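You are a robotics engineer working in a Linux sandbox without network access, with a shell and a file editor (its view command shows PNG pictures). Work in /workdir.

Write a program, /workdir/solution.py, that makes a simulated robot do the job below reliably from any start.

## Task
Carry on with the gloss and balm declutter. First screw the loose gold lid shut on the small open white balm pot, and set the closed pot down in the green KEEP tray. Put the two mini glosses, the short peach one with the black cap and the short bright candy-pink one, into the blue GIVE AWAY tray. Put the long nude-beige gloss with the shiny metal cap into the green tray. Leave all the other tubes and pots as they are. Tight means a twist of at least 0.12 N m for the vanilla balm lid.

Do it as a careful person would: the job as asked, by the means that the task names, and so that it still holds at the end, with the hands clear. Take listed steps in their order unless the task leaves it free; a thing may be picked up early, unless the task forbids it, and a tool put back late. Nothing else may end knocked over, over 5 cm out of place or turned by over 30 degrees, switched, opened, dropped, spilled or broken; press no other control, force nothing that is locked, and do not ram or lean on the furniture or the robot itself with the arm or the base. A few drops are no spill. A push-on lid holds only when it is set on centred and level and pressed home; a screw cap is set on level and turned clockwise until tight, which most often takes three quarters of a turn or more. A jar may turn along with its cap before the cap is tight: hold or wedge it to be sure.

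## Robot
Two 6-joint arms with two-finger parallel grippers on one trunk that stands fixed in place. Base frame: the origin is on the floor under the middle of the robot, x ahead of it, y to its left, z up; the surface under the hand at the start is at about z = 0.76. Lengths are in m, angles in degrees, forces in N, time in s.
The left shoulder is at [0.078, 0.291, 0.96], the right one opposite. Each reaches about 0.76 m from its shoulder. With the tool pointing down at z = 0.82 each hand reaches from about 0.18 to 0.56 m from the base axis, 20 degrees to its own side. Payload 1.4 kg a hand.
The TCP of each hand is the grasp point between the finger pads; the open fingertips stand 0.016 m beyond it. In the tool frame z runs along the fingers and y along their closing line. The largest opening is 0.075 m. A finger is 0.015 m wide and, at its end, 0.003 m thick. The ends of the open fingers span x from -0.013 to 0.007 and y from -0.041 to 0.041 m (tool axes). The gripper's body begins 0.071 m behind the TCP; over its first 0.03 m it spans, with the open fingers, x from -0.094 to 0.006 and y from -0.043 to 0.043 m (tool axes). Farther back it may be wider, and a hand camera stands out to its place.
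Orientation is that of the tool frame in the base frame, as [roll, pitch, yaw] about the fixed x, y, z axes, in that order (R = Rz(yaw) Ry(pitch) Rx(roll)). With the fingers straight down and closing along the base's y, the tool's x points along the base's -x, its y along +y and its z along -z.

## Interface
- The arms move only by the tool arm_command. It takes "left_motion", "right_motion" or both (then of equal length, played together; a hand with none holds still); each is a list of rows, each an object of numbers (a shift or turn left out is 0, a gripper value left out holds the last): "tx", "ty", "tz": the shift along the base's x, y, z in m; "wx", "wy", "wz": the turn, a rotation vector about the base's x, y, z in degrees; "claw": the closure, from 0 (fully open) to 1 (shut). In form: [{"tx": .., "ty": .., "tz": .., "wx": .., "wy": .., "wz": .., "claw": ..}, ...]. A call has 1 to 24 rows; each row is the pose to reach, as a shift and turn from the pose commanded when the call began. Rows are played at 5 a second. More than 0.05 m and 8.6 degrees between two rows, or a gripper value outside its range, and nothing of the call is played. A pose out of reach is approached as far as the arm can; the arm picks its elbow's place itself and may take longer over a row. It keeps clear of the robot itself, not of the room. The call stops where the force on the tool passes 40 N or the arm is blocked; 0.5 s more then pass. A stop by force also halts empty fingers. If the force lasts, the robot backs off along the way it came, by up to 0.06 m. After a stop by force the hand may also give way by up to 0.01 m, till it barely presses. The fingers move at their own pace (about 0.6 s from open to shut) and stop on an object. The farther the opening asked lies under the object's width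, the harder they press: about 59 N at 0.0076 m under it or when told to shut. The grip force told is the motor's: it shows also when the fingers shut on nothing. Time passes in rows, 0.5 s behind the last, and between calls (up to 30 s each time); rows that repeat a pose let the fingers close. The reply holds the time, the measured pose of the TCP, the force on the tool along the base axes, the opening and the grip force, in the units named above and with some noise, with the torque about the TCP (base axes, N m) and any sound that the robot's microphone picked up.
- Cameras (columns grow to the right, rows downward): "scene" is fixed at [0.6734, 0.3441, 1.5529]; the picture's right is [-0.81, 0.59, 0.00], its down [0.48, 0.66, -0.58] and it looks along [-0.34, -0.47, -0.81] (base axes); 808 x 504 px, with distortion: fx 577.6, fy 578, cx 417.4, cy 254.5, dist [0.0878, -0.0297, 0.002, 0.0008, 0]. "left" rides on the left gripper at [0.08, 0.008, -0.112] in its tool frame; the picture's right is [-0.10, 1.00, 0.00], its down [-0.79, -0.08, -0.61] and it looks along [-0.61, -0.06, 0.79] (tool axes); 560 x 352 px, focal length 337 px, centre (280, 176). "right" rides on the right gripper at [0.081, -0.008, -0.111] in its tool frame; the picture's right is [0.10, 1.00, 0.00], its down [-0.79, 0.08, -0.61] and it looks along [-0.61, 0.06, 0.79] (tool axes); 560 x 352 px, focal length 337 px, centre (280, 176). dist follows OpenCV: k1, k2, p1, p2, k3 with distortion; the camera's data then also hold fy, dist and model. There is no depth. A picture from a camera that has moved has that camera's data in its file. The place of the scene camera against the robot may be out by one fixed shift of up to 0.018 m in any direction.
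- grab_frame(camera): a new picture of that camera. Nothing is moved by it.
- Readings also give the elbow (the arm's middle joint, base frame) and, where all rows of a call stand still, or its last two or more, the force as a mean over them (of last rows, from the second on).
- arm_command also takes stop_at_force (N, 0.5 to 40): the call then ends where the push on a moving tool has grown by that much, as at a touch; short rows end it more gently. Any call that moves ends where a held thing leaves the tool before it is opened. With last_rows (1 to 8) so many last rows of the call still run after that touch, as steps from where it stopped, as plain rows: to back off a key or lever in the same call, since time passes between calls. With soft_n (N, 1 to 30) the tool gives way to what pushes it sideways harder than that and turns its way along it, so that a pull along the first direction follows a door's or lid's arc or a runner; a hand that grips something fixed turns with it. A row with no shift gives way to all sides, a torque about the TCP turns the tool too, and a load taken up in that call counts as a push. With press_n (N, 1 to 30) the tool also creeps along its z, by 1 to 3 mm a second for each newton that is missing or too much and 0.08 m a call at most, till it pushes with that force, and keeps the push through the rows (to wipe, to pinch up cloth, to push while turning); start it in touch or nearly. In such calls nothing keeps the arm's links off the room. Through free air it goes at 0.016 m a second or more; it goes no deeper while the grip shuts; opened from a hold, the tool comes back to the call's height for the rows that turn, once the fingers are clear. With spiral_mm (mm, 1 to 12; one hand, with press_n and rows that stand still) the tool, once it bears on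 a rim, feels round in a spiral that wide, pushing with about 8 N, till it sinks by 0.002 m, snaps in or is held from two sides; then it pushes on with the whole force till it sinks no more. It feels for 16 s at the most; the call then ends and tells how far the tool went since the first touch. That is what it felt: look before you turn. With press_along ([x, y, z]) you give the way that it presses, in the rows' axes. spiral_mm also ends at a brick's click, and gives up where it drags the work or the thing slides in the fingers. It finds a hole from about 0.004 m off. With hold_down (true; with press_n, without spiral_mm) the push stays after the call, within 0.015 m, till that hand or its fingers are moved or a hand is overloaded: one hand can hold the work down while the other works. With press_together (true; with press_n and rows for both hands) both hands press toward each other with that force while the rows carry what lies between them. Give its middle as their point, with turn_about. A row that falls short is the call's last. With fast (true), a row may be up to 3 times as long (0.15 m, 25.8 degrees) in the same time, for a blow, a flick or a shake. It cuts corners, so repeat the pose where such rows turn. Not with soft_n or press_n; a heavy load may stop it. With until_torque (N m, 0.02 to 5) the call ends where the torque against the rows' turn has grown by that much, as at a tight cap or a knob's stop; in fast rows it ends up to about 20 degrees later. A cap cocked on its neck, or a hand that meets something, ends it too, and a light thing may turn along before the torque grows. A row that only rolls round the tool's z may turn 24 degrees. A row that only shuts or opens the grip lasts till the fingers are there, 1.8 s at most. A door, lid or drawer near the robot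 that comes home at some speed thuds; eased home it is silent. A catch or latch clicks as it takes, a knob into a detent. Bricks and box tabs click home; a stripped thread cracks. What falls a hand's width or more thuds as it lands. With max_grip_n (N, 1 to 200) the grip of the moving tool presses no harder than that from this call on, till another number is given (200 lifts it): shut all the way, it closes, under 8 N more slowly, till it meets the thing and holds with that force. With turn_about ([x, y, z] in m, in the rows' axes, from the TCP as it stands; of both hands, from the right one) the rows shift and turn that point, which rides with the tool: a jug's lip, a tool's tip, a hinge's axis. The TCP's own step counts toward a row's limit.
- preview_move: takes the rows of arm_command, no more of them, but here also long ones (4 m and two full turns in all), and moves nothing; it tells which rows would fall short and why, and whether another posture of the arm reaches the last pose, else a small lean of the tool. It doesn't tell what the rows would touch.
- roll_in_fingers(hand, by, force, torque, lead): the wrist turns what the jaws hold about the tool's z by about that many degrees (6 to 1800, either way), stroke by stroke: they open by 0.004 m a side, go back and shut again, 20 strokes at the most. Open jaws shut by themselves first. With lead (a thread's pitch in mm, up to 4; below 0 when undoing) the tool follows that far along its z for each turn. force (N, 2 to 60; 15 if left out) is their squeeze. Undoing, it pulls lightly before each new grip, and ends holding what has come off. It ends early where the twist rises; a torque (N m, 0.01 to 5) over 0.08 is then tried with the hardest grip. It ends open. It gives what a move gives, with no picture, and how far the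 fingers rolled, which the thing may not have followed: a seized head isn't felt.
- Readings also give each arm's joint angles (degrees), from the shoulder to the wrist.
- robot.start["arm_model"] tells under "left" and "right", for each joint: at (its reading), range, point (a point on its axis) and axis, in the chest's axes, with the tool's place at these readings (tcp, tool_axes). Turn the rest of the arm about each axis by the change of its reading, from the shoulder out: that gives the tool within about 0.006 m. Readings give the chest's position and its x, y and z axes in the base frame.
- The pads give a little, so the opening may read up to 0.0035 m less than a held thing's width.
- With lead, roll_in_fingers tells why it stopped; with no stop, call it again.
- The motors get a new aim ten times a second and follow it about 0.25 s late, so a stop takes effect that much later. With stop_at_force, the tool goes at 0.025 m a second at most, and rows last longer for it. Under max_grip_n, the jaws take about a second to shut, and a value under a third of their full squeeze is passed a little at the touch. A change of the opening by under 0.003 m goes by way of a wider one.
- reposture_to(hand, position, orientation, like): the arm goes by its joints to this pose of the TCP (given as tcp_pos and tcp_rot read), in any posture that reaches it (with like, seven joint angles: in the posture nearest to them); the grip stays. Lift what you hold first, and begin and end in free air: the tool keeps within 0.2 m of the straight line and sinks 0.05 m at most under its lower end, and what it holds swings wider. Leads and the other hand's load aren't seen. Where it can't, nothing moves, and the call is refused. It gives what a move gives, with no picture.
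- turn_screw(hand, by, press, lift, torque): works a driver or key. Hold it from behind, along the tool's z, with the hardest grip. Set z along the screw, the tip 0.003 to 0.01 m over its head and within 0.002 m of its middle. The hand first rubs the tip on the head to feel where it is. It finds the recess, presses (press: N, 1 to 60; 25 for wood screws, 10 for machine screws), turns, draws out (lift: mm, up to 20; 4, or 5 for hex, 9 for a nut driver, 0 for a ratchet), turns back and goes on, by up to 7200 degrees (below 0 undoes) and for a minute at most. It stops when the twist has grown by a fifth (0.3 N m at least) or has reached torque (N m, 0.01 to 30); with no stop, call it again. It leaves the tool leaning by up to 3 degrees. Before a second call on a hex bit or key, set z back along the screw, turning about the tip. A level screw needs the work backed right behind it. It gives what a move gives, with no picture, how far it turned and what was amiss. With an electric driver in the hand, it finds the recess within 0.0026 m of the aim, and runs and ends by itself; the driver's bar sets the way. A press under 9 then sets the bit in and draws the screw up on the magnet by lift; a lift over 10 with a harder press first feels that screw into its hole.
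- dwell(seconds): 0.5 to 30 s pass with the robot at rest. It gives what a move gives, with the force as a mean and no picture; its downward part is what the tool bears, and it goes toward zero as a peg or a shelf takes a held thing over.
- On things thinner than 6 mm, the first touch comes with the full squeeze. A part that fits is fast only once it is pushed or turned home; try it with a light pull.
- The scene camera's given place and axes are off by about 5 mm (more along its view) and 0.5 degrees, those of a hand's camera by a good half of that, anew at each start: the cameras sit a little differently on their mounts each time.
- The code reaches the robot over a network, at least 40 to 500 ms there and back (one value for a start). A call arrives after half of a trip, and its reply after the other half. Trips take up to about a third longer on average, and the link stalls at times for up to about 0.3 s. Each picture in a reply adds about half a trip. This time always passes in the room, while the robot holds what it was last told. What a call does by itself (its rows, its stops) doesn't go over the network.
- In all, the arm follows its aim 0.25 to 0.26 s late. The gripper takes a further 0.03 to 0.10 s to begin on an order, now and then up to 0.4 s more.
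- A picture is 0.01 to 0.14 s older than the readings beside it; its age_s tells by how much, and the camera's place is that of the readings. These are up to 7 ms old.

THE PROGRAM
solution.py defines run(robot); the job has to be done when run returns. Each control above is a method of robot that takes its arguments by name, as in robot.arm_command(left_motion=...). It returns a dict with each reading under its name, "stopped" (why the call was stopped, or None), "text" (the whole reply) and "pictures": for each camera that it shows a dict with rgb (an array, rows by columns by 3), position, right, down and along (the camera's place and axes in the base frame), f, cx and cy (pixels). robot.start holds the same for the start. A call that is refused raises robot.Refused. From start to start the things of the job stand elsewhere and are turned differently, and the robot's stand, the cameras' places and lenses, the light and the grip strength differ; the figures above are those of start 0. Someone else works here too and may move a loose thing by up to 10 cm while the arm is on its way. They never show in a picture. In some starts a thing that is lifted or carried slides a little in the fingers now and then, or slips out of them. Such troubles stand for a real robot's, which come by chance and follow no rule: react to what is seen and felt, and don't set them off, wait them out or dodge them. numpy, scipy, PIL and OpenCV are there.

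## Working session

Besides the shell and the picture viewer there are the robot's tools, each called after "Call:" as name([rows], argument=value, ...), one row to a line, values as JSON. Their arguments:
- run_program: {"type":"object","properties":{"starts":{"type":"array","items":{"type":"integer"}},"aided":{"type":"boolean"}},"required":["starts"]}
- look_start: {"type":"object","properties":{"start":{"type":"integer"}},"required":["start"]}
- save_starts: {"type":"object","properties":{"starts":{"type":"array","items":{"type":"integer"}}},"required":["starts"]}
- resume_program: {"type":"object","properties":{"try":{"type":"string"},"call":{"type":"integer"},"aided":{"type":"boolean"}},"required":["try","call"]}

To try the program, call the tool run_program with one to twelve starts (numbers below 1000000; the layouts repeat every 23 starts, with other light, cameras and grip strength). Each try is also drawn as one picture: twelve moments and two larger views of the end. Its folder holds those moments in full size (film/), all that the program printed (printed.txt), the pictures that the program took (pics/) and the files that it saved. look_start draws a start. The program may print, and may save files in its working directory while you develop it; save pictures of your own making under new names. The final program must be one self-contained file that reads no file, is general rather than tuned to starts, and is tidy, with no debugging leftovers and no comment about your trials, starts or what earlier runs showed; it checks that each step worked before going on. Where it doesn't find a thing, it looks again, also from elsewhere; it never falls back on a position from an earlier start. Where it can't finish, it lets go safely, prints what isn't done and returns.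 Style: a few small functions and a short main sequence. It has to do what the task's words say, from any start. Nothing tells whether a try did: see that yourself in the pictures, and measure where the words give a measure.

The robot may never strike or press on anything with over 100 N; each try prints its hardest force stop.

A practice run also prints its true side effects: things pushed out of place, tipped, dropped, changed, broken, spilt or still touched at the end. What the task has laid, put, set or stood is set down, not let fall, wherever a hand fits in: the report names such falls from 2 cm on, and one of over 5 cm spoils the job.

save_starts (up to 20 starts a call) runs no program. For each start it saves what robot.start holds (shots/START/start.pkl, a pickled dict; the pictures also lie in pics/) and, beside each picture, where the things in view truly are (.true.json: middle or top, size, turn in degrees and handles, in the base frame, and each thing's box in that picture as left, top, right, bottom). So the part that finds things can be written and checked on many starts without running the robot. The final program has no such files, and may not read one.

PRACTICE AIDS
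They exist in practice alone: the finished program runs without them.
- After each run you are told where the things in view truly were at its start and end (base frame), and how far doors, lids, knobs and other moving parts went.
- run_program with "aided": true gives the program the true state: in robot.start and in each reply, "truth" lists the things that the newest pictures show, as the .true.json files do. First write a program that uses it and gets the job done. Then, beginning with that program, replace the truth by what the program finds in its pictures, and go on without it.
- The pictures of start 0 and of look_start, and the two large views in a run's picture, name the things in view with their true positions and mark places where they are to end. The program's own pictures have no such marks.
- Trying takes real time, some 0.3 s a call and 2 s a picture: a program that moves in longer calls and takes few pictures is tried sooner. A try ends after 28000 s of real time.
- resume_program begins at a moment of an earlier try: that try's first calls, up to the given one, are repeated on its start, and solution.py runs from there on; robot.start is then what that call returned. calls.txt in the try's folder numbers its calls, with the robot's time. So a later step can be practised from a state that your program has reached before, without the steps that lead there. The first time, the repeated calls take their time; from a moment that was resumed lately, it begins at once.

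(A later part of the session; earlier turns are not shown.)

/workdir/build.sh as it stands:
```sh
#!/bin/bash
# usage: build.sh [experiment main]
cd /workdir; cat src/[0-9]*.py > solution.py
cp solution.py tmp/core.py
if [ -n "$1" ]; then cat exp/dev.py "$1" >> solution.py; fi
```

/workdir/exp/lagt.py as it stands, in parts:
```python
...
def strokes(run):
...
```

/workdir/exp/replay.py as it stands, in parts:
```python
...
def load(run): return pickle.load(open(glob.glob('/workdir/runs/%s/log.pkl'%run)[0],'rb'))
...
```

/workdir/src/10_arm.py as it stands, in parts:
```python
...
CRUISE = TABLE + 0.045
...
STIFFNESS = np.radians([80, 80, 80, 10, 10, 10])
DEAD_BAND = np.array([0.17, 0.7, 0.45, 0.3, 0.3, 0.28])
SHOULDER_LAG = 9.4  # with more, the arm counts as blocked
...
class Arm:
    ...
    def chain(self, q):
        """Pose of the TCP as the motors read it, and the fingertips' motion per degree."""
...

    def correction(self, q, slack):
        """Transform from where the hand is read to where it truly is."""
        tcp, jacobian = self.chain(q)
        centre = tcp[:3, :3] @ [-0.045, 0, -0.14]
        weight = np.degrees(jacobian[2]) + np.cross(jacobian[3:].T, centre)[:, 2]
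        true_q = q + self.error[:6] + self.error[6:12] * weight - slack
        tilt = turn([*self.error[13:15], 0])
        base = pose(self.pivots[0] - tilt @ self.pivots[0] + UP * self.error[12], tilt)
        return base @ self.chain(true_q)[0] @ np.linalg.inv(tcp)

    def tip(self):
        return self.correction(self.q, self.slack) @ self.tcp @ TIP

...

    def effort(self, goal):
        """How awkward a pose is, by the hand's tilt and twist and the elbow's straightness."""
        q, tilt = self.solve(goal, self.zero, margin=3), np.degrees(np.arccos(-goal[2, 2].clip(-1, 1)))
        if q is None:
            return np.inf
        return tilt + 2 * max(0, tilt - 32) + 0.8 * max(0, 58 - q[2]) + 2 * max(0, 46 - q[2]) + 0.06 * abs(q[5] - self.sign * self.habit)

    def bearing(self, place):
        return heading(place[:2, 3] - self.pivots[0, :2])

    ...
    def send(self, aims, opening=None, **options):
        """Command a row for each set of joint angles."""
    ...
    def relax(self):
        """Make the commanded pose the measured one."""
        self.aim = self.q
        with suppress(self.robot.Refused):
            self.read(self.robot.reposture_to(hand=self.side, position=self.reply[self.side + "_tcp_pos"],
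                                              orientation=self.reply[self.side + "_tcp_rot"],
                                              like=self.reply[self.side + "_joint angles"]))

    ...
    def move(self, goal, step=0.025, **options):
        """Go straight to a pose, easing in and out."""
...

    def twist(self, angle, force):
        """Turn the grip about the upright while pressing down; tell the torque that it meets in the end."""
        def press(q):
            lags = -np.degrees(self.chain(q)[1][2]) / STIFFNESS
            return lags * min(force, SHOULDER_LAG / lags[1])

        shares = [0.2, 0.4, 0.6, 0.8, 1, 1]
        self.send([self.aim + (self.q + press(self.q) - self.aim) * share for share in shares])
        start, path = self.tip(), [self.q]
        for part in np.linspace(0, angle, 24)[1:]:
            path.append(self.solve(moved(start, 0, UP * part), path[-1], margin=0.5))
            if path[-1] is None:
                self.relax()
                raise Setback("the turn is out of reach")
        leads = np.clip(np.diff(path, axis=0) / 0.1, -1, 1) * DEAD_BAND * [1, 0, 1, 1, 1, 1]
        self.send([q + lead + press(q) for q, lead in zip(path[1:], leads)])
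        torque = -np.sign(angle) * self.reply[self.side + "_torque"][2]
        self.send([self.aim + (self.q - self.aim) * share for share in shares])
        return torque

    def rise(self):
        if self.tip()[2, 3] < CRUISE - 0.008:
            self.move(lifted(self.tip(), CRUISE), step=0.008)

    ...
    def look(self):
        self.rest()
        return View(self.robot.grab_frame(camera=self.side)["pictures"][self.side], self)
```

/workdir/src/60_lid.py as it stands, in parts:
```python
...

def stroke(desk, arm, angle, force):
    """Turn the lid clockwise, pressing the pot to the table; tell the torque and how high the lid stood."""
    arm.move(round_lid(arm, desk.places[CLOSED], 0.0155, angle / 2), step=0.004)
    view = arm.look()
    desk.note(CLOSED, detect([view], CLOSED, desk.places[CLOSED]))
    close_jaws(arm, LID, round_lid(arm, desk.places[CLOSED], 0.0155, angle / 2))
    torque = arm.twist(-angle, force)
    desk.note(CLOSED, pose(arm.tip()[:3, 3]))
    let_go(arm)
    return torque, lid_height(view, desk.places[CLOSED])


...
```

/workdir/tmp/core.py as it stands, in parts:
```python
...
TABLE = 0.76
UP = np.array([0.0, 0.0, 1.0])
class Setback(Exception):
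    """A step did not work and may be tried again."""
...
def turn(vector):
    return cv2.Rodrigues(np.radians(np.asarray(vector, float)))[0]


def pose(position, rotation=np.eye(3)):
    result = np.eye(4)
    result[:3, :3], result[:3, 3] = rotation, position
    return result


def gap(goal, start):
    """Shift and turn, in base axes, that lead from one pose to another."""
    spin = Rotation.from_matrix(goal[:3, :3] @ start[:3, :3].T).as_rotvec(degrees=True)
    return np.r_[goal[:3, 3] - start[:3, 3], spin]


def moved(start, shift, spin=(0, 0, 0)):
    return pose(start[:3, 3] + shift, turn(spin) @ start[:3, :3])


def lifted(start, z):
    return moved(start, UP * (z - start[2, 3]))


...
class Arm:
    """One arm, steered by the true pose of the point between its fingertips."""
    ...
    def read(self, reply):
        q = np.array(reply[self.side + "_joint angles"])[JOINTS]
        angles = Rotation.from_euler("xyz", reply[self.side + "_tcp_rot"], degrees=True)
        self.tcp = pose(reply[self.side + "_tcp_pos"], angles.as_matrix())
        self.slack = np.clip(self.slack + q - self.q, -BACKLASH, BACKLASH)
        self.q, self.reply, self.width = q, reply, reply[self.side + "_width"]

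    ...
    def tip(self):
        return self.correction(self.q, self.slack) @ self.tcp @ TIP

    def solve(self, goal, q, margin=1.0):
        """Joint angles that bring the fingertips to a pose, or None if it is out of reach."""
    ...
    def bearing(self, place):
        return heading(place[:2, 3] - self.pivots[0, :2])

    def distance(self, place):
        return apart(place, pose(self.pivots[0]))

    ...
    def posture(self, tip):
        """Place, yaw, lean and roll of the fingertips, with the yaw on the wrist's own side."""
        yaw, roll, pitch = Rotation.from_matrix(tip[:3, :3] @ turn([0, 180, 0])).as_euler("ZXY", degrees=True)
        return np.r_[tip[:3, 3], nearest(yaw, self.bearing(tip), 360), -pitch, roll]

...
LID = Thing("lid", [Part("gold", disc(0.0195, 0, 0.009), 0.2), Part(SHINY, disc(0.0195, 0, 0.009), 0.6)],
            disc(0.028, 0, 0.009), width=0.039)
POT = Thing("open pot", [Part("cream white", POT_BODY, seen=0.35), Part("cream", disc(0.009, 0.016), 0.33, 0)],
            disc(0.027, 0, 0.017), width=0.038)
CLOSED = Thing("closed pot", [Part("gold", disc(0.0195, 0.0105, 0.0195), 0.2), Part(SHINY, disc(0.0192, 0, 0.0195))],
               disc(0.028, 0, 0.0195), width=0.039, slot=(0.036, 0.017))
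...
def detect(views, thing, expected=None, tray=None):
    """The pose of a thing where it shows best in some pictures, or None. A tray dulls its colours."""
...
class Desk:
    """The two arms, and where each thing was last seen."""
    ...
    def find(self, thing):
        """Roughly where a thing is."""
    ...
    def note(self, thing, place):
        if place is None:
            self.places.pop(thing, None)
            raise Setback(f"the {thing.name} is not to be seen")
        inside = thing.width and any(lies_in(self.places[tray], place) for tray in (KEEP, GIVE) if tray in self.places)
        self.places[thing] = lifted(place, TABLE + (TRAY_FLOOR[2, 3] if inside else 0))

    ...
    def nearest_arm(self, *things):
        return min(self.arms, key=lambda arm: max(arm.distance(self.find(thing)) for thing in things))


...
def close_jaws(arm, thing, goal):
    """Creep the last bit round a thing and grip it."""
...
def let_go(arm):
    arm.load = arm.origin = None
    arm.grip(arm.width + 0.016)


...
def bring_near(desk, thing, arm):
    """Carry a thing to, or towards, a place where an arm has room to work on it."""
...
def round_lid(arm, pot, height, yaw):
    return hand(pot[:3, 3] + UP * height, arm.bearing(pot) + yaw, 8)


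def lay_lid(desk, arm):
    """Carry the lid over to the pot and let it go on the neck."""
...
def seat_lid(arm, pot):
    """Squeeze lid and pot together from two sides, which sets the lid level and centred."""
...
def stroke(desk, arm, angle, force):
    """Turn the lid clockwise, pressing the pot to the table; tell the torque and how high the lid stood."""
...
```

Call:
run_program(starts=[13,16], aided=true)

```text
start 13: the program ran to its end; ended at 231 s after 108 calls; force stops 0; side effects: balm vanilla/cap is still touched; picture: runs/033_start13/film.png
truly, at the start (base frame, m): vanilla balm pot middle [0.478, 0.041, 0.768], turned -144.0 degrees; keep tray top [0.331, -0.088, 0.764], turned 104.0 degrees; peach mini lip gloss middle [0.59, 0.163, 0.767], turned -39.0 degrees; give away tray middle [0.352, 0.268, 0.774], turned -90.0 degrees; pink mini lip gloss middle [0.601, 0.154, 0.766], turned -39.0 degrees; nude lip gloss middle [0.529, -0.165, 0.767], turned -174.0 degrees; keep tray middle [0.331, -0.088, 0.774], turned 104.0 degrees; vanilla balm lid middle [0.52, -0.04, 0.764], turned -90.0 degrees; nude lip gloss wand middle [0.531, -0.184, 0.767], turned -174.0 degrees; peach mini lip gloss wand middle [0.6, 0.175, 0.767], turned -39.0 degrees; dusty rose lip gloss middle [0.619, 0.153, 0.767], turned -40.0 degrees; pink mini lip gloss wand middle [0.609, 0.163, 0.766], turned -39.0 degrees; plum lip gloss middle [0.627, 0.139, 0.767], turned -40.0 degrees; pearl lip oil middle [0.636, 0.108, 0.769], turned -40.0 degrees; slim lilac lip gloss middle [0.641, 0.136, 0.765], turned -41.0 degrees; dusty rose lip gloss wand middle [0.63, 0.166, 0.767], turned -40.0 degrees
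truly, at the end (base frame, m): vanilla balm pot middle [0.452, -0.243, 0.768], turned -176.0 degrees; keep tray top [0.331, -0.088, 0.764], turned 104.0 degrees; peach mini lip gloss middle [0.59, 0.163, 0.767], turned -39.0 degrees; give away tray middle [0.352, 0.268, 0.774], turned -90.0 degrees; pink mini lip gloss middle [0.601, 0.154, 0.766], turned -39.0 degrees; nude lip gloss middle [0.529, -0.165, 0.767], turned -174.0 degrees; keep tray middle [0.331, -0.088, 0.774], turned 104.0 degrees; vanilla balm lid middle [0.522, -0.039, 0.765], turned -90.0 degrees; slim cherry lipstick middle [0.62, -0.046, 0.766], turned -22.0 degrees; slim cherry lipstick cap middle [0.638, -0.001, 0.766], turned -22.0 degrees; clear lip gloss middle [0.604, -0.152, 0.767], turned 176.0 degrees; coral lip gloss wand middle [0.619, -0.163, 0.767], turned -4.0 degrees; clear lip gloss wand middle [0.603, -0.171, 0.767], turned 176.0 degrees; nude lip gloss wand middle [0.531, -0.184, 0.767], turned -174.0 degrees; coral lip gloss middle [0.617, -0.182, 0.767], turned -4.0 degrees; orchid shimmer lip gloss wand middle [0.679, -0.157, 0.771], turned -14.0 degrees
CRASH Setback('a pose is out of reach') [('run', 1030), ('run', 1068), ('lay_lid', 899), ('pick', 797), ('rise', 275), ('move', 219)]

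start 16: the program ran to its end; ended at 1380 s after 679 calls; force stops 0; side effects: none; picture: runs/033_start16/film.png
truly, at the start (base frame, m): vanilla balm pot middle [0.567, 0.13, 0.768], turned 69.0 degrees; keep tray top [0.317, -0.056, 0.764], turned 119.0 degrees; peach mini lip gloss middle [0.59, 0.213, 0.767], turned -39.0 degrees; give away tray middle [0.386, 0.332, 0.774], turned 48.0 degrees; pink mini lip gloss middle [0.601, 0.204, 0.766], turned -39.0 degrees; nude lip gloss middle [0.529, -0.115, 0.767], turned -174.0 degrees; keep tray middle [0.317, -0.056, 0.774], turned 119.0 degrees; vanilla balm lid middle [0.52, 0.01, 0.764], turned -90.0 degrees; nude lip gloss wand middle [0.531, -0.134, 0.767], turned -174.0 degrees; peach mini lip gloss wand middle [0.6, 0.225, 0.767], turned -39.0 degrees; dusty rose lip gloss middle [0.619, 0.203, 0.767], turned -40.0 degrees; pink mini lip gloss wand middle [0.609, 0.213, 0.766], turned -39.0 degrees; plum lip gloss middle [0.627, 0.189, 0.767], turned -40.0 degrees; pearl lip oil middle [0.636, 0.158, 0.769], turned -40.0 degrees; clear lip gloss middle [0.604, -0.102, 0.767], turned 176.0 degrees; slim lilac lip gloss middle [0.641, 0.186, 0.765], turned -41.0 degrees
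truly, at the end (base frame, m): vanilla balm pot middle [0.42, 0.146, 0.768], turned -47.0 degrees; keep tray top [0.317, -0.056, 0.764], turned 119.0 degrees; peach mini lip gloss middle [0.59, 0.213, 0.767], turned -39.0 degrees; give away tray middle [0.386, 0.332, 0.774], turned 48.0 degrees; pink mini lip gloss middle [0.601, 0.204, 0.766], turned -39.0 degrees; nude lip gloss middle [0.529, -0.115, 0.767], turned -174.0 degrees; keep tray middle [0.317, -0.056, 0.774], turned 119.0 degrees; vanilla balm lid middle [0.42, 0.146, 0.775], turned 168.0 degrees; dusty rose lip gloss middle [0.619, 0.203, 0.767], turned -40.0 degrees; peach mini lip gloss wand middle [0.6, 0.225, 0.767], turned -39.0 degrees; plum lip gloss middle [0.627, 0.189, 0.767], turned -40.0 degrees; pink mini lip gloss wand middle [0.609, 0.213, 0.766], turned -39.0 degrees; pearl lip oil middle [0.636, 0.158, 0.769], turned -40.0 degrees; slim lilac lip gloss middle [0.641, 0.186, 0.765], turned -41.0 degrees; dusty rose lip gloss wand middle [0.63, 0.216, 0.767], turned -40.0 degrees; slim cherry lipstick cap middle [0.638, 0.049, 0.766], turned -22.0 degrees
87.0 174.0 -98.0 -14.0 -1.0 0.0 -1.0 
twist F 3 [0.065, 0.065, 2.083] r -1.0
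twist F 15 [0.085, 0.097, 14.167] r -1.0
twist F 28 [0.145, 0.152, 26.433] r -1.0
drag F 3 [[1.31, 2.75, 23.25], [1.2, 2.05, 22.45]]
drag F 15 [[4.72, 13.97, 22.8], [4.39, 13.65, 19.8]]
drag F 28 [[7.78, 26.7, 23.58], [7.34, 26.85, 19.49]]
```

```bash
cd /workdir/exp && python3 - <<'E'
from lagt import *
H=strokes('033_start13')
log=load('033_start13')
class R: start=log[0][2]
a=Arm(R,'right')
a.error=[kw['error'] for n,kw,r in log if n=='mark:calib' and kw['side']=='right'][0]
print(a.limits)
for h in H[-12:]: print(h['n'],h['q'],h['w'])
a.read([r for n,kw,r in log if n=='arm_command'][-1]); print(a.posture(a.tip()),a.bearing(a.tip()),a.distance(a.tip()))
for z in (0.01,0.02,0.03,0.04,0.045): print(z,a.solve(lifted(a.tip(),TABLE+z),a.q,0),a.solve(lifted(a.tip(),TABLE+z),a.zero))
E
```

```text
[[-148.  -88.   26.  -88.    2. -118.]
 [ 173.  118.  175.   88.  178.  118.]]
6 [24.4 70.  35.2 69.5 87.3 85.3] 0.075
6 [24.6 72.1 36.3 68.  87.4 84.9] 0.0568
4 [24.5 71.8 34.7 68.3 87.  84.9] 0.0568
4 [24.4 72.1 35.6 68.7 87.  84.9] 0.0568
4 [24.3 71.5 34.9 68.5 86.7 84.8] 0.0568
4 [24.3 71.6 35.  68.6 86.8 84.8] 0.0568
4 [24.4 72.  35.2 68.9 87.1 84.8] 0.0568
4 [24.5 72.1 34.5 68.6 87.1 84.8] 0.0568
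4 [24.5 71.7 35.1 69.  86.8 84.8] 0.0568
4 [24.5 71.6 34.9 68.7 86.8 84.8] 0.0568
6 [24.6 71.9 36.9 66.5 87.3 84.9] 0.0568
5 [24.6 72.2 36.5 66.7 87.3 85.3] 0.0373
[  0.51  -0.04   0.76 -59.96  -0.1   -0.14] 29.977487827256667 0.5190541683340405
0.01 [24.6  71.79 35.38 68.23 87.3  85.3 ] [24.6  71.8  35.37 68.24 87.3  85.29]
0.02 [24.6  71.45 33.79 70.17 87.3  85.3 ] [24.59 71.46 33.78 70.17 87.3  85.29]
0.03 [24.59 71.31 31.79 72.3  87.3  85.29] [24.59 71.31 31.79 72.3  87.3  85.29]
0.04 [24.59 71.41 29.33 74.67 87.3  85.29] None
0.045 [24.59 71.64 27.72 76.04 87.3  85.29] None
```

```bash
cd /workdir && python3 - <<'E'
import re
p='src/10_arm.py'; s=open(p).read()
old=s[s.index('    def effort(self, goal):'):s.index('    def bearing(self, place):')]
new='''    def effort(self, goal):
        """How awkward it is to come to a pose from above, by the hand's tilt and twist and the elbow's straightness."""
        q = self.solve(lifted(goal, max(goal[2, 3], CRUISE)), self.zero, margin=2)
        if q is None:
            return np.inf
        tilt, twist = np.degrees(np.arccos(-goal[2, 2].clip(-1, 1))), abs(q[5] - self.sign * self.habit)
        return tilt + 2 * max(0, tilt - 32) + 0.8 * max(0, 56 - q[2]) + 2 * max(0, 45 - q[2]) + 0.06 * twist

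'''
s=s.replace(old,new); open(p,'w').write(s)
E
cat > exp/e10.py <<'E'
def rel(arm):
    arm.look(); T=ROBOT.truth; return (T['vanilla balm pot']['yaw']-T['vanilla balm lid']['yaw'])%360
def twist2(self,angle,force,e,mu,wob=0):
    def press(q,ramp,k=0):
        tcp,J=self.chain(q); n=tcp[:3,1]*[1,1,0]; n/=np.linalg.norm(n); ee=e+wob*np.sin(k*2*np.pi/11)
        f=force*(-UP+ramp*mu*ee/0.019*np.sign(angle)*np.cross(UP,n)); m=np.cross(n*ee-0.0155*UP,f)
        return (np.degrees(J[:3]).T@f+J[3:].T@m)/STIFFNESS
    shares = [0.2, 0.4, 0.6, 0.8, 1, 1]
    self.send([self.aim + (self.q + press(self.q,0) - self.aim) * share for share in shares])
    start, path = self.tip(), [self.q]
    for part in np.linspace(0, angle, 24)[1:]: path.append(self.solve(moved(start, 0, UP * part), path[-1], margin=0.5))
    leads = np.clip(np.diff(path, axis=0) / 0.1, -1, 1) * DEAD_BAND * [1, 0, 1, 1, 1, 1]
    self.send([q + lead + press(q,min(1,(k+1)/8),k) for k,(q, lead) in enumerate(zip(path[1:], leads))])
    out='F%s T%s d%s'%(self.reply[self.side+'_force'],self.reply[self.side+'_torque'],(1000*(np.linalg.inv(start)@self.tip())[:2,3]).round())
    self.send([self.aim + (self.q - self.aim) * share for share in shares])
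    return out
def st(desk,arm,angle,force,*a):
    g=lambda: round_lid(arm,desk.places[CLOSED],0.0155,angle/2)
    arm.move(g(), step=0.004)
    desk.note(CLOSED, detect([arm.look()], CLOSED, desk.places[CLOSED]))
    close_jaws(arm, LID, g()); out=twist2(arm,-angle,force,*a)
    desk.note(CLOSED,pose(arm.tip()[:3,3])); let_go(arm)
    return out
@logged
def run(robot):
    desk=Desk(robot); desk.find(POT); arm=desk.nearest_arm(LID)
    while True:
        bring_near(desk,POT,arm)
        if arm.distance(desk.places[POT])<0.4: break
    lay_lid(desk,arm); out='%s %.2f'%(arm.side,arm.distance(desk.places[CLOSED]))
    seat_lid(arm,desk.places[CLOSED]); r0=rel(arm); R=lambda:(rel(arm)-r0+180)%360-180
    for ang,f in [(90,22)]*3+[(72,22)]: stroke(desk,arm,ang,f)
    print(out,R())
    for v in [(45,0,0),(130,0,0),(90,0.010,0.25),(90,-0.010,0.25),(90,0.02,0.25),(90,-0.02,0.25),(90,0.03,0.16),(90,-0.03,0.16),(90,0,0,0.012)]:
        try:
            s=st(desk,arm,v[0],22,*v[1:]); a=R(); st(desk,arm,-24,32,0,0); print(v,s,'r',a,'undone',R())
        except Setback as e: print(v,str(e)[:60]); let_go(arm)
    arm.rise()
E
./build.sh exp/e10.py
```

```text
(no output)
```

Call:
run_program(starts=[13,16], aided=true)

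```text
start 13: the program ran to its end; ended at 937 s after 445 calls; force stops 0; side effects: none; picture: runs/034_start13/film.png
truly, at the start (base frame, m): vanilla balm pot middle [0.478, 0.041, 0.768], turned -144.0 degrees; keep tray top [0.331, -0.088, 0.764], turned 104.0 degrees; peach mini lip gloss middle [0.59, 0.163, 0.767], turned -39.0 degrees; give away tray middle [0.352, 0.268, 0.774], turned -90.0 degrees; pink mini lip gloss middle [0.601, 0.154, 0.766], turned -39.0 degrees; nude lip gloss middle [0.529, -0.165, 0.767], turned -174.0 degrees; keep tray middle [0.331, -0.088, 0.774], turned 104.0 degrees; vanilla balm lid middle [0.52, -0.04, 0.764], turned -90.0 degrees; nude lip gloss wand middle [0.531, -0.184, 0.767], turned -174.0 degrees; peach mini lip gloss wand middle [0.6, 0.175, 0.767], turned -39.0 degrees; dusty rose lip gloss middle [0.619, 0.153, 0.767], turned -40.0 degrees; pink mini lip gloss wand middle [0.609, 0.163, 0.766], turned -39.0 degrees; plum lip gloss middle [0.627, 0.139, 0.767], turned -40.0 degrees; pearl lip oil middle [0.636, 0.108, 0.769], turned -40.0 degrees; slim lilac lip gloss middle [0.641, 0.136, 0.765], turned -41.0 degrees; dusty rose lip gloss wand middle [0.63, 0.166, 0.767], turned -40.0 degrees
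truly, at the end (base frame, m): vanilla balm pot middle [0.275, -0.231, 0.768], turned -34.0 degrees; keep tray top [0.331, -0.088, 0.764], turned 104.0 degrees; peach mini lip gloss middle [0.59, 0.163, 0.767], turned -39.0 degrees; give away tray middle [0.352, 0.268, 0.774], turned -90.0 degrees; pink mini lip gloss middle [0.601, 0.154, 0.766], turned -39.0 degrees; nude lip gloss middle [0.529, -0.165, 0.767], turned -174.0 degrees; keep tray middle [0.331, -0.088, 0.774], turned 104.0 degrees; vanilla balm lid middle [0.275, -0.231, 0.775], turned 39.0 degrees; nude lip gloss wand middle [0.531, -0.184, 0.767], turned -174.0 degrees; clear lip gloss wand middle [0.603, -0.171, 0.767], turned 176.0 degrees; clear lip gloss middle [0.604, -0.152, 0.767], turned 176.0 degrees; coral lip gloss middle [0.617, -0.182, 0.767], turned -4.0 degrees; coral lip gloss wand middle [0.619, -0.163, 0.767], turned -4.0 degrees; makeup brush middle [0.56, -0.44, 0.776], turned -10.0 degrees; glass of water middle [0.5, -0.55, 0.806], turned -90.0 degrees; slim cherry lipstick middle [0.62, -0.046, 0.766], turned -22.0 degrees
right 0.37 -29.0
(45, 0, 0) F[0.8, 1.7, 20.3] T[-0.03, 0.1, 0.11] d[4. 1.] r -15.0 undone -30.0
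(130, 0, 0) F[2.2, 0.2, 20.8] T[-0.02, 0.1, 0.16] d[5. 9.] r -12.0 undone -24.0
(90, 0.01, 0.25) F[-1.2, -0.3, 21.3] T[0.31, 0.1, 0.23] d[ 7. -1.] r -13.0 undone -27.0
(90, -0.01, 0.25) F[1.6, 0.4, 22.0] T[-0.2, 0.04, 0.2] d[ 5. 17.] r -13.0 undone -23.0
(90, 0.02, 0.25) F[-2.0, 3.2, 21.4] T[0.28, 0.25, 0.16] d[  7. -12.] r -10.0 undone -10.0
(90, -0.02, 0.25) F[2.3, -2.8, 27.0] T[0.15, -0.03, 0.05] d[28. 55.] r -10.0 undone -9.0
(90, 0.03, 0.16) F[-0.8, 2.7, 23.4] T[0.44, 0.32, 0.21] d[ 13. -10.] r -10.0 undone -10.0
(90, -0.03, 0.16) F[1.6, -0.6, 20.1] T[-0.25, 0.0, 0.13] d[12. 35.] r -9.0 undone -9.0
(90, 0, 0, 0.012) F[0.9, 1.0, 20.7] T[-0.02, 0.12, 0.2] d[5. 5.] r -9.0 undone -9.0

start 16: the program ran to its end; ended at 825 s after 443 calls; force stops 0; side effects: none; picture: runs/034_start16/film.png
truly, at the start (base frame, m): vanilla balm pot middle [0.567, 0.13, 0.768], turned 69.0 degrees; keep tray top [0.317, -0.056, 0.764], turned 119.0 degrees; peach mini lip gloss middle [0.59, 0.213, 0.767], turned -39.0 degrees; give away tray middle [0.386, 0.332, 0.774], turned 48.0 degrees; pink mini lip gloss middle [0.601, 0.204, 0.766], turned -39.0 degrees; nude lip gloss middle [0.529, -0.115, 0.767], turned -174.0 degrees; keep tray middle [0.317, -0.056, 0.774], turned 119.0 degrees; vanilla balm lid middle [0.52, 0.01, 0.764], turned -90.0 degrees; nude lip gloss wand middle [0.531, -0.134, 0.767], turned -174.0 degrees; peach mini lip gloss wand middle [0.6, 0.225, 0.767], turned -39.0 degrees; dusty rose lip gloss middle [0.619, 0.203, 0.767], turned -40.0 degrees; pink mini lip gloss wand middle [0.609, 0.213, 0.766], turned -39.0 degrees; plum lip gloss middle [0.627, 0.189, 0.767], turned -40.0 degrees; pearl lip oil middle [0.636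, 0.158, 0.769], turned -40.0 degrees; clear lip gloss middle [0.604, -0.102, 0.767], turned 176.0 degrees; slim lilac lip gloss middle [0.641, 0.186, 0.765], turned -41.0 degrees
truly, at the end (base frame, m): vanilla balm pot middle [0.442, 0.127, 0.768], turned -175.0 degrees; keep tray top [0.317, -0.056, 0.764], turned 119.0 degrees; peach mini lip gloss middle [0.59, 0.213, 0.767], turned -39.0 degrees; give away tray middle [0.386, 0.332, 0.774], turned 48.0 degrees; pink mini lip gloss middle [0.601, 0.204, 0.766], turned -39.0 degrees; nude lip gloss middle [0.529, -0.115, 0.767], turned -174.0 degrees; keep tray middle [0.317, -0.056, 0.774], turned 119.0 degrees; vanilla balm lid middle [0.442, 0.127, 0.775], turned 67.0 degrees; dusty rose lip gloss middle [0.619, 0.203, 0.767], turned -40.0 degrees; plum lip gloss middle [0.627, 0.189, 0.767], turned -40.0 degrees; pearl lip oil middle [0.636, 0.158, 0.769], turned -40.0 degrees; peach mini lip gloss wand middle [0.6, 0.225, 0.767], turned -39.0 degrees; pink mini lip gloss wand middle [0.609, 0.213, 0.766], turned -39.0 degrees; slim lilac lip gloss middle [0.641, 0.186, 0.765], turned -41.0 degrees; slim cherry lipstick cap middle [0.638, 0.049, 0.766], turned -22.0 degrees; slim cherry lipstick middle [0.62, 0.004, 0.766], turned -22.0 degrees
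left 0.37 -29.0
(45, 0, 0) F[-0.1, -0.2, 22.4] T[0.01, -0.15, 0.17] d[-1. -0.] r -13.0 undone -27.0
(130, 0, 0) F[1.5, -0.5, 21.9] T[0.08, -0.11, 0.13] d[2. 1.] r -13.0 undone -28.0
(90, 0.01, 0.25) F[-1.0, 1.1, 23.0] T[0.14, -0.18, 0.11] d[ 3. -7.] r -12.0 undone -27.0
(90, -0.01, 0.25) F[1.6, -1.1, 22.9] T[-0.18, 0.05, 0.15] d[-2.  7.] r -14.0 undone -28.0
(90, 0.02, 0.25) F[3.0, 1.0, 14.9] T[0.09, 0.12, 0.02] d[-14. -43.] r -16.0 undone -33.0
(90, -0.02, 0.25) F[3.5, -3.6, 21.9] T[-0.26, -0.06, 0.12] d[-1. 21.] r -12.0 undone -25.0
(90, 0.03, 0.16) F[0.1, 4.9, 19.2] T[0.15, 0.0, 0.1] d[ -1. -28.] r -14.0 undone -30.0
(90, -0.03, 0.16) F[-0.4, -2.8, 21.3] T[-0.36, -0.1, 0.09] d[-2. 21.] r -11.0 undone -24.0
(90, 0, 0, 0.012) F[2.5, -2.1, 21.3] T[0.13, -0.04, 0.21] d[ 1. -4.] r -13.0 undone -28.0
```

```bash
cd /workdir/exp && python3 - <<'E'
from lagt import *
for run in ['034_start13']:
    H=strokes(run)
    for i,h in enumerate(H):
        if h['n']==23 and h['w']<0.04 and H[i-1]['n']==6 and H[i-1]['F'][2]>4:
            print('F',h['F'],'T',h['T'],'lag',h['lag'],'dq6 %.0f'%h['dq'][5],'w %.1f'%(1000*h['w']))
    last=None
    for n,kw,r in load(run):
        T={t['name']:t for t in r.get('truth',[]) if 'centre' in t}
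        if n=='grab_frame' and 'vanilla balm lid' in T and 'vanilla balm pot' in T:
            p,l=T['vanilla balm pot'],T['vanilla balm lid']; s=(p['centre'],p['yaw'],p['tilt'],l['centre'],l['yaw'],l['foot_top_z'])
            if s!=last: print(s,(p['yaw']-l['yaw'])%360)
            last=s
E
```

```text
F [ 2.7  0.  21.3] T [0.06 0.33 0.11] lag [-0.07  5.78  3.53  1.76  1.63  0.07] dq6 84 w 37.2
F [ 3.2 -0.2 21.2] T [0.07 0.25 0.1 ] lag [0.01 5.6  3.67 1.58 1.59 0.27] dq6 84 w 37.1
F [ 2.1 -0.3 20.6] T [0.09 0.25 0.09] lag [-0.16  5.47  3.9   1.67  1.76  0.24] dq6 84 w 37.3
F [ 1.1  0.4 21. ] T [0.02 0.24 0.1 ] lag [-0.2   5.56  3.76  1.43  1.5   0.03] dq6 67 w 37.4
F [ 0.8  1.7 20.3] T [-0.03  0.1   0.11] lag [-0.52  5.51  3.57  0.55  1.43  0.83] dq6 41 w 37.6
F [ 1.7  0.7 28.6] T [-0.05  0.21 -0.08] lag [ 0.09  7.51  4.76  0.99  0.02 -0.96] dq6 -22 w 37.4
F [ 2.2  0.2 20.8] T [-0.02  0.1   0.16] lag [-0.21  5.38  3.83  0.91  3.21  0.82] dq6 122 w 37.5
F [ 0.8  0.4 29.2] T [-0.12  0.18 -0.09] lag [ 0.26  7.22  4.74  0.74  0.03 -0.97] dq6 -22 w 37.2
F [-1.2 -0.3 21.3] T [0.31 0.1  0.23] lag [-0.63  4.95  3.43 -1.62  4.75  0.74] dq6 83 w 37.4
F [ 2.   1.3 29.1] T [-0.12  0.26 -0.05] lag [ 0.1   7.08  4.74  0.41  0.21 -0.8 ] dq6 -22 w 37.3
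F [ 1.6  0.4 22. ] T [-0.2   0.04  0.2 ] lag [0.05 5.17 3.74 1.96 1.47 0.64] dq6 83 w 37.3
F [ 2.   1.4 28.5] T [-0.1   0.18 -0.06] lag [ 0.2   6.67  4.61  0.48  0.18 -0.72] dq6 -22 w 37.4
F [-2.   3.2 21.4] T [0.28 0.25 0.16] lag [-0.91  4.4   2.9  -2.87  5.55  0.88] dq6 83 w 37.2
F [ 3.  -0.9 27.7] T [-0.08  0.29 -0.12] lag [ 0.35  6.89  4.54  0.73  0.23 -1.31] dq6 -21 w 37.2
F [ 2.3 -2.8 27. ] T [ 0.15 -0.03  0.05] lag [ 0.67  4.6   2.96 -2.5   1.54  0.91] dq6 84 w 37.2
F [ 1.8  0.6 28.6] T [-0.11  0.1  -0.14] lag [ 0.47  5.21  4.31  0.48  0.19 -1.05] dq6 -21 w 37.4
F [-0.8  2.7 23.4] T [0.44 0.32 0.21] lag [-0.75  3.73  2.47 -3.01  5.43  0.84] dq6 82 w 37.6
F [ 2.4 -0.4 28.1] T [-0.07  0.13 -0.14] lag [ 0.32  5.14  4.34  0.77  0.12 -1.35] dq6 -21 w 37.2
F [ 1.6 -0.6 20.1] T [-0.25  0.    0.13] lag [0.39 3.73 3.3  1.04 0.43 1.01] dq6 82 w 37.4
F [ 0.5  0.6 29.1] T [-0.17  0.15 -0.14] lag [ 0.43  4.31  4.11  0.67  0.2  -1.23] dq6 -21 w 37.3
F [ 0.9  1.  20.7] T [-0.02  0.12  0.2 ] lag [-0.25  3.34  2.95  0.57  2.9   0.55] dq6 80 w 37.4
F [ 1.4  0.5 27.2] T [-0.1   0.25 -0.16] lag [ 0.17  4.26  3.79  0.76  0.15 -1.54] dq6 -20 w 37.1
([0.478, 0.041, 0.768], -144.0, 0, [0.52, -0.04, 0.764], -90.0, [0.76, 0.769]) 306.0
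([0.441, -0.243, 0.768], -176.0, 0, [0.52, -0.04, 0.764], -90.0, [0.76, 0.769]) 274.0
([0.441, -0.243, 0.768], -176.0, 0, [0.455, -0.239, 0.805], -112.0, [0.8, 0.81]) 296.0
([0.444, -0.243, 0.768], -176.0, 0, [0.444, -0.243, 0.778], -112.0, [0.773, 0.782]) 296.0
([0.441, -0.243, 0.768], -178.0, 0, [0.441, -0.243, 0.777], 158.0, [0.773, 0.782]) 24.0
([0.44, -0.243, 0.768], 179.0, 0, [0.44, -0.243, 0.777], 68.0, [0.772, 0.781]) 111.0
([0.437, -0.242, 0.768], 176.0, 0, [0.437, -0.242, 0.776], -21.0, [0.771, 0.78]) 197.0
([0.433, -0.242, 0.768], 174.0, 0, [0.433, -0.242, 0.775], -93.0, [0.771, 0.78]) 267.0
([0.427, -0.24, 0.768], 144.0, 0, [0.427, -0.24, 0.775], -137.0, [0.771, 0.78]) 281.0
([0.425, -0.24, 0.768], 152.0, 0, [0.425, -0.24, 0.776], -114.0, [0.771, 0.78]) 266.0
([0.415, -0.236, 0.768], 41.0, 0, [0.415, -0.236, 0.775], 117.0, [0.771, 0.78]) 284.0
([0.414, -0.237, 0.768], 53.0, 0, [0.414, -0.237, 0.775], 141.0, [0.771, 0.78]) 272.0
([0.41, -0.239, 0.768], -25.0, 0, [0.41, -0.239, 0.775], 52.0, [0.771, 0.78]) 283.0
([0.408, -0.24, 0.768], -15.0, 0, [0.408, -0.24, 0.775], 76.0, [0.771, 0.78]) 269.0
([0.392, -0.229, 0.768], -90.0, 0, [0.392, -0.229, 0.775], -13.0, [0.771, 0.78]) 283.0
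([0.391, -0.229, 0.768], -76.0, 0, [0.391, -0.229, 0.775], 11.0, [0.771, 0.78]) 273.0
([0.396, -0.237, 0.768], -152.0, 0, [0.396, -0.237, 0.775], -78.0, [0.771, 0.78]) 286.0
([0.393, -0.237, 0.768], -129.0, 0, [0.393, -0.237, 0.775], -55.0, [0.771, 0.78]) 286.0
([0.329, -0.226, 0.768], 141.0, 0, [0.329, -0.226, 0.775], -145.0, [0.771, 0.78]) 286.0
([0.327, -0.229, 0.768], 165.0, 0, [0.327, -0.229, 0.775], -122.0, [0.771, 0.78]) 287.0
([0.328, -0.241, 0.768], 75.0, 0, [0.328, -0.241, 0.775], 149.0, [0.771, 0.78]) 286.0
([0.326, -0.244, 0.768], 98.0, 0, [0.326, -0.244, 0.775], 172.0, [0.771, 0.78]) 286.0
([0.288, -0.232, 0.768], 8.0, 0, [0.288, -0.232, 0.775], 81.0, [0.771, 0.78]) 287.0
([0.286, -0.235, 0.768], 32.0, 0, [0.286, -0.235, 0.775], 105.0, [0.771, 0.78]) 287.0
([0.276, -0.232, 0.768], -57.0, 0, [0.276, -0.232, 0.775], 16.0, [0.771, 0.78]) 287.0
([0.275, -0.231, 0.768], -34.0, 0, [0.275, -0.231, 0.775], 39.0, [0.771, 0.78]) 287.0
```

```bash
cd /workdir && python3 - <<'E'
p='src/10_arm.py'; s=open(p).read()
old=s[s.index('    def correction(self, q, slack):'):s.index('    def tip(self):')]
new='''    def true_angles(self, q):
        """Joint angles with the errors of their zeros and the sag under the hand's weight."""
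        tcp, jacobian = self.chain(q)
        centre = tcp[:3, :3] @ [-0.045, 0, -0.14]
        weight = np.degrees(jacobian[2]) + np.cross(jacobian[3:].T, centre)[:, 2]
        return q + self.error[:6] + self.error[6:12] * weight

    def correction(self, q, slack):
        """Transform from where the hand is read to where it truly is."""
        tilt = turn([*self.error[13:15], 0])
        base = pose(self.pivots[0] - tilt @ self.pivots[0] + UP * self.error[12], tilt)
        return base @ self.chain(self.true_angles(q) - slack)[0] @ np.linalg.inv(self.chain(q)[0])

'''
s=s.replace(old,new)
old=s[s.index('    def twist(self, angle, force):'):s.index('    def rise(self):')]
new='''    def twist(self, angle, force, pull):
        """Turn the grip about the upright while pressing down; tell the torque that it meets in the end."""
        def press(q):
            lags = -np.degrees(self.chain(self.true_angles(q))[1][2]) / STIFFNESS
            return lags * min(force, SHOULDER_LAG / lags[1])

        shares = [0.2, 0.4, 0.6, 0.8, 1, 1]
        self.send([self.aim + (self.q + press(self.q) - self.aim) * share for share in shares])
        start, path = self.tip(), [self.q]
        for share in np.linspace(0, 1, 24)[1:]:
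            path.append(self.solve(moved(start, pull * min(1, 3 * share), UP * angle * share), path[-1], margin=0.5))
            if path[-1] is None:
                self.relax()
                raise Setback("the turn is out of reach")
        leads = np.clip(np.diff(path, axis=0) / 0.1, -1, 1) * DEAD_BAND * [1, 0, 1, 1, 1, 1]
        self.send([q + lead + press(q) for q, lead in zip(path[1:], leads)])
        torque = -np.sign(angle) * self.reply[self.side + "_torque"][2]
        self.send([self.aim + (self.q - self.aim) * share for share in shares])
        return torque

'''
s=s.replace(old,new); open(p,'w').write(s)
p='src/60_lid.py'; s=open(p).read()
s=s.replace('def stroke(desk, arm, angle, force):','def stroke(desk, arm, angle, force, spot):')
s=s.replace('torque = arm.twist(-angle, force)','torque = arm.twist(-angle, force, np.clip(gap(spot, desk.places[CLOSED])[:3], -0.012, 0.012))')
open(p,'w').write(s)
E
cat > exp/e11.py <<'E'
def rel(arm):
    arm.look(); T=ROBOT.truth; return (T['vanilla balm pot']['yaw']-T['vanilla balm lid']['yaw'])%360
@logged
def run(robot):
    desk=Desk(robot); desk.find(POT); arm=desk.nearest_arm(LID)
    while True:
        bring_near(desk,POT,arm)
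        if arm.distance(desk.places[POT])<0.4: break
    lay_lid(desk,arm); out='%s %.2f'%(arm.side,arm.distance(desk.places[CLOSED])); spot=desk.places[CLOSED]
    seat_lid(arm,spot); r0=rel(arm); R=lambda:(rel(arm)-r0+180)%360-180
    for ang,f in [(110,22)]*3: stroke(desk,arm,ang,f,spot)
    print(out,R(),end=' ')
    for f in (22,22,22,26,26,29,29,32,35,38,38):
        try:
            t,h=stroke(desk,arm,110,f,spot); r=[x for x in ROBOT.log if x[0]=='arm_command'][-3][2]
            print('| F%.0f T%.2f r%d d%d,%d'%(r[arm.side+'_force'][2],t,R(),*(1000*gap(desk.places[CLOSED],spot)[:2])),end=' ')
        except Setback as e: print(f,str(e)[:60]); let_go(arm)
    arm.rise()
E
./build.sh exp/e11.py
```

```text
(no output)
```

Call:
run_program(starts=[13,5,7], aided=true)

```text
start 13: the program ran to its end; ended at 380 s after 175 calls; force stops 0; side effects: none; picture: runs/035_start13/film.png
truly, at the start (base frame, m): vanilla balm pot middle [0.478, 0.041, 0.768], turned -144.0 degrees; keep tray top [0.331, -0.088, 0.764], turned 104.0 degrees; peach mini lip gloss middle [0.59, 0.163, 0.767], turned -39.0 degrees; give away tray middle [0.352, 0.268, 0.774], turned -90.0 degrees; pink mini lip gloss middle [0.601, 0.154, 0.766], turned -39.0 degrees; nude lip gloss middle [0.529, -0.165, 0.767], turned -174.0 degrees; keep tray middle [0.331, -0.088, 0.774], turned 104.0 degrees; vanilla balm lid middle [0.52, -0.04, 0.764], turned -90.0 degrees; nude lip gloss wand middle [0.531, -0.184, 0.767], turned -174.0 degrees; peach mini lip gloss wand middle [0.6, 0.175, 0.767], turned -39.0 degrees; dusty rose lip gloss middle [0.619, 0.153, 0.767], turned -40.0 degrees; pink mini lip gloss wand middle [0.609, 0.163, 0.766], turned -39.0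 degrees; plum lip gloss middle [0.627, 0.139, 0.767], turned -40.0 degrees; pearl lip oil middle [0.636, 0.108, 0.769], turned -40.0 degrees; slim lilac lip gloss middle [0.641, 0.136, 0.765], turned -41.0 degrees; dusty rose lip gloss wand middle [0.63, 0.166, 0.767], turned -40.0 degrees
truly, at the end (base frame, m): vanilla balm pot middle [0.516, -0.266, 0.768], turned 40.0 degrees; keep tray top [0.331, -0.088, 0.764], turned 104.0 degrees; peach mini lip gloss middle [0.59, 0.163, 0.767], turned -39.0 degrees; give away tray middle [0.352, 0.268, 0.774], turned -90.0 degrees; pink mini lip gloss middle [0.601, 0.154, 0.766], turned -39.0 degrees; nude lip gloss middle [0.529, -0.165, 0.767], turned -174.0 degrees; keep tray middle [0.331, -0.088, 0.774], turned 104.0 degrees; vanilla balm lid middle [0.471, -0.263, 0.764], turned 100.0 degrees; nude lip gloss wand middle [0.531, -0.184, 0.767], turned -174.0 degrees; clear lip gloss wand middle [0.603, -0.171, 0.767], turned 176.0 degrees; coral lip gloss middle [0.617, -0.182, 0.767], turned -4.0 degrees; clear lip gloss middle [0.604, -0.152, 0.767], turned 176.0 degrees; coral lip gloss wand middle [0.619, -0.163, 0.767], turned -4.0 degrees; makeup brush middle [0.56, -0.44, 0.776], turned -10.0 degrees; orchid shimmer lip gloss middle [0.675, -0.171, 0.771], turned -14.0 degrees; orchid shimmer lip gloss wand middle [0.679, -0.157, 0.771], turned -14.0 degrees
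CRASH Setback('the fingers missed the lid') [('run', 1034), ('run', 1061), ('stroke', 945), ('close_jaws', 785)]

start 5: the program ran to its end; ended at 743 s after 350 calls; force stops 0; side effects: none; picture: runs/035_start5/film.png
truly, at the start (base frame, m): vanilla balm pot middle [0.486, 0.009, 0.768], turned -150.0 degrees; keep tray top [0.382, -0.317, 0.764], turned -72.0 degrees; peach mini lip gloss middle [0.59, 0.113, 0.767], turned -39.0 degrees; give away tray middle [0.477, 0.153, 0.774], turned -109.0 degrees; pink mini lip gloss middle [0.601, 0.103, 0.766], turned -39.0 degrees; nude lip gloss middle [0.529, -0.215, 0.767], turned -174.0 degrees; keep tray middle [0.382, -0.317, 0.774], turned -72.0 degrees; vanilla balm lid middle [0.52, -0.09, 0.764], turned -90.0 degrees; nude lip gloss wand middle [0.531, -0.234, 0.767], turned -174.0 degrees; swatch tile middle [0.58, 0.405, 0.763], turned -87.0 degrees; clear lip gloss middle [0.604, -0.202, 0.767], turned 176.0 degrees; clear lip gloss wand middle [0.603, -0.221, 0.767], turned 176.0 degrees; coral lip gloss wand middle [0.619, -0.214, 0.767], turned -4.0 degrees; slim cherry lipstick middle [0.62, -0.096, 0.766], turned -22.0 degrees; coral lip gloss middle [0.617, -0.232, 0.767], turned -4.0 degrees; slim cherry lipstick cap middle [0.638, -0.051, 0.766], turned -22.0 degrees
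truly, at the end (base frame, m): vanilla balm pot middle [0.36, -0.071, 0.768], turned 127.0 degrees; keep tray top [0.382, -0.317, 0.764], turned -72.0 degrees; peach mini lip gloss middle [0.59, 0.113, 0.767], turned -39.0 degrees; give away tray middle [0.477, 0.153, 0.774], turned -109.0 degrees; pink mini lip gloss middle [0.601, 0.103, 0.766], turned -39.0 degrees; nude lip gloss middle [0.529, -0.215, 0.767], turned -174.0 degrees; keep tray middle [0.382, -0.317, 0.774], turned -72.0 degrees; vanilla balm lid middle [0.36, -0.071, 0.775], turned 109.0 degrees; nude lip gloss wand middle [0.531, -0.234, 0.767], turned -174.0 degrees; slim cherry lipstick middle [0.62, -0.096, 0.766], turned -22.0 degrees; clear lip gloss middle [0.604, -0.202, 0.767], turned 176.0 degrees; slim cherry lipstick cap middle [0.638, -0.051, 0.766], turned -22.0 degrees; coral lip gloss wand middle [0.619, -0.214, 0.767], turned -4.0 degrees; clear lip gloss wand middle [0.603, -0.221, 0.767], turned 176.0 degrees; pearl lip oil middle [0.636, 0.058, 0.769], turned -40.0 degrees; coral lip gloss middle [0.617, -0.232, 0.767], turned -4.0 degrees
right 0.37 -37.0 | F22 T0.18 r-12 d-4,0 | F22 T0.18 r-12 d-5,-2 | F22 T0.20 r-12 d-1,-2 | F26 T0.22 r-10 d-3,-2 | F26 T0.22 r-9 d-4,-2 | F28 T0.24 r-9 d-2,-3 | F28 T0.24 r-9 d-2,-5 | F30 T0.18 r-6 d-5,-4 | F32 T0.34 r0 d0,-7 | F38 T0.28 r0 d-4,-6 | F37 T0.38 r1 d-3,-5

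start 7: the program ran to its end; ended at 704 s after 344 calls; force stops 0; side effects: none; picture: runs/035_start7/film.png
truly, at the start (base frame, m): vanilla balm pot middle [0.501, 0.144, 0.768], turned 24.0 degrees; keep tray top [0.406, -0.208, 0.764], turned 166.0 degrees; peach mini lip gloss middle [0.59, 0.163, 0.767], turned -39.0 degrees; give away tray middle [0.364, 0.279, 0.774], turned -100.0 degrees; pink mini lip gloss middle [0.601, 0.153, 0.766], turned -39.0 degrees; nude lip gloss middle [0.529, -0.165, 0.767], turned -174.0 degrees; keep tray middle [0.406, -0.208, 0.774], turned 166.0 degrees; vanilla balm lid middle [0.52, -0.04, 0.764], turned -90.0 degrees; nude lip gloss wand middle [0.531, -0.184, 0.767], turned -174.0 degrees; clear lip gloss middle [0.604, -0.152, 0.767], turned 176.0 degrees; clear lip gloss wand middle [0.603, -0.171, 0.767], turned 176.0 degrees; coral lip gloss middle [0.617, -0.182, 0.767], turned -4.0 degrees; coral lip gloss wand middle [0.619, -0.164, 0.767], turned -4.0 degrees; swatch tile middle [0.58, 0.455, 0.763], turned -87.0 degrees; slim cherry lipstick middle [0.62, -0.046, 0.766], turned -22.0 degrees; slim cherry lipstick cap middle [0.638, -0.001, 0.766], turned -22.0 degrees
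truly, at the end (base frame, m): vanilla balm pot middle [0.309, -0.046, 0.768], turned -65.0 degrees; keep tray top [0.406, -0.208, 0.764], turned 166.0 degrees; peach mini lip gloss middle [0.59, 0.163, 0.767], turned -39.0 degrees; give away tray middle [0.364, 0.279, 0.774], turned -100.0 degrees; pink mini lip gloss middle [0.601, 0.153, 0.766], turned -39.0 degrees; nude lip gloss middle [0.529, -0.165, 0.767], turned -174.0 degrees; keep tray middle [0.406, -0.208, 0.774], turned 166.0 degrees; vanilla balm lid middle [0.309, -0.046, 0.775], turned -121.0 degrees; nude lip gloss wand middle [0.531, -0.184, 0.767], turned -174.0 degrees; slim cherry lipstick middle [0.62, -0.046, 0.766], turned -22.0 degrees; clear lip gloss middle [0.604, -0.152, 0.767], turned 176.0 degrees; coral lip gloss wand middle [0.619, -0.164, 0.767], turned -4.0 degrees; clear lip gloss wand middle [0.603, -0.171, 0.767], turned 176.0 degrees; slim cherry lipstick cap middle [0.638, -0.001, 0.766], turned -22.0 degrees; coral lip gloss middle [0.617, -0.182, 0.767], turned -4.0 degrees; pearl lip oil middle [0.636, 0.108, 0.769], turned -40.0 degrees
right 0.35 -38.0 | F22 T0.18 r-14 d-1,-1 | F21 T0.14 r-14 d0,0 | F22 T0.16 r-13 d-2,0 | F25 T0.21 r-11 d-3,0 | F26 T0.22 r-11 d-2,0 | F28 T0.19 r-7 d0,-3 | F29 T0.19 r-8 d-4,-2 | F31 T0.18 r-8 d1,-6 | F36 T0.17 r0 d-1,-7 38 right hand out of reach, approached as far as the arm can
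38 right hand out of reach, approached as far as the arm can
```

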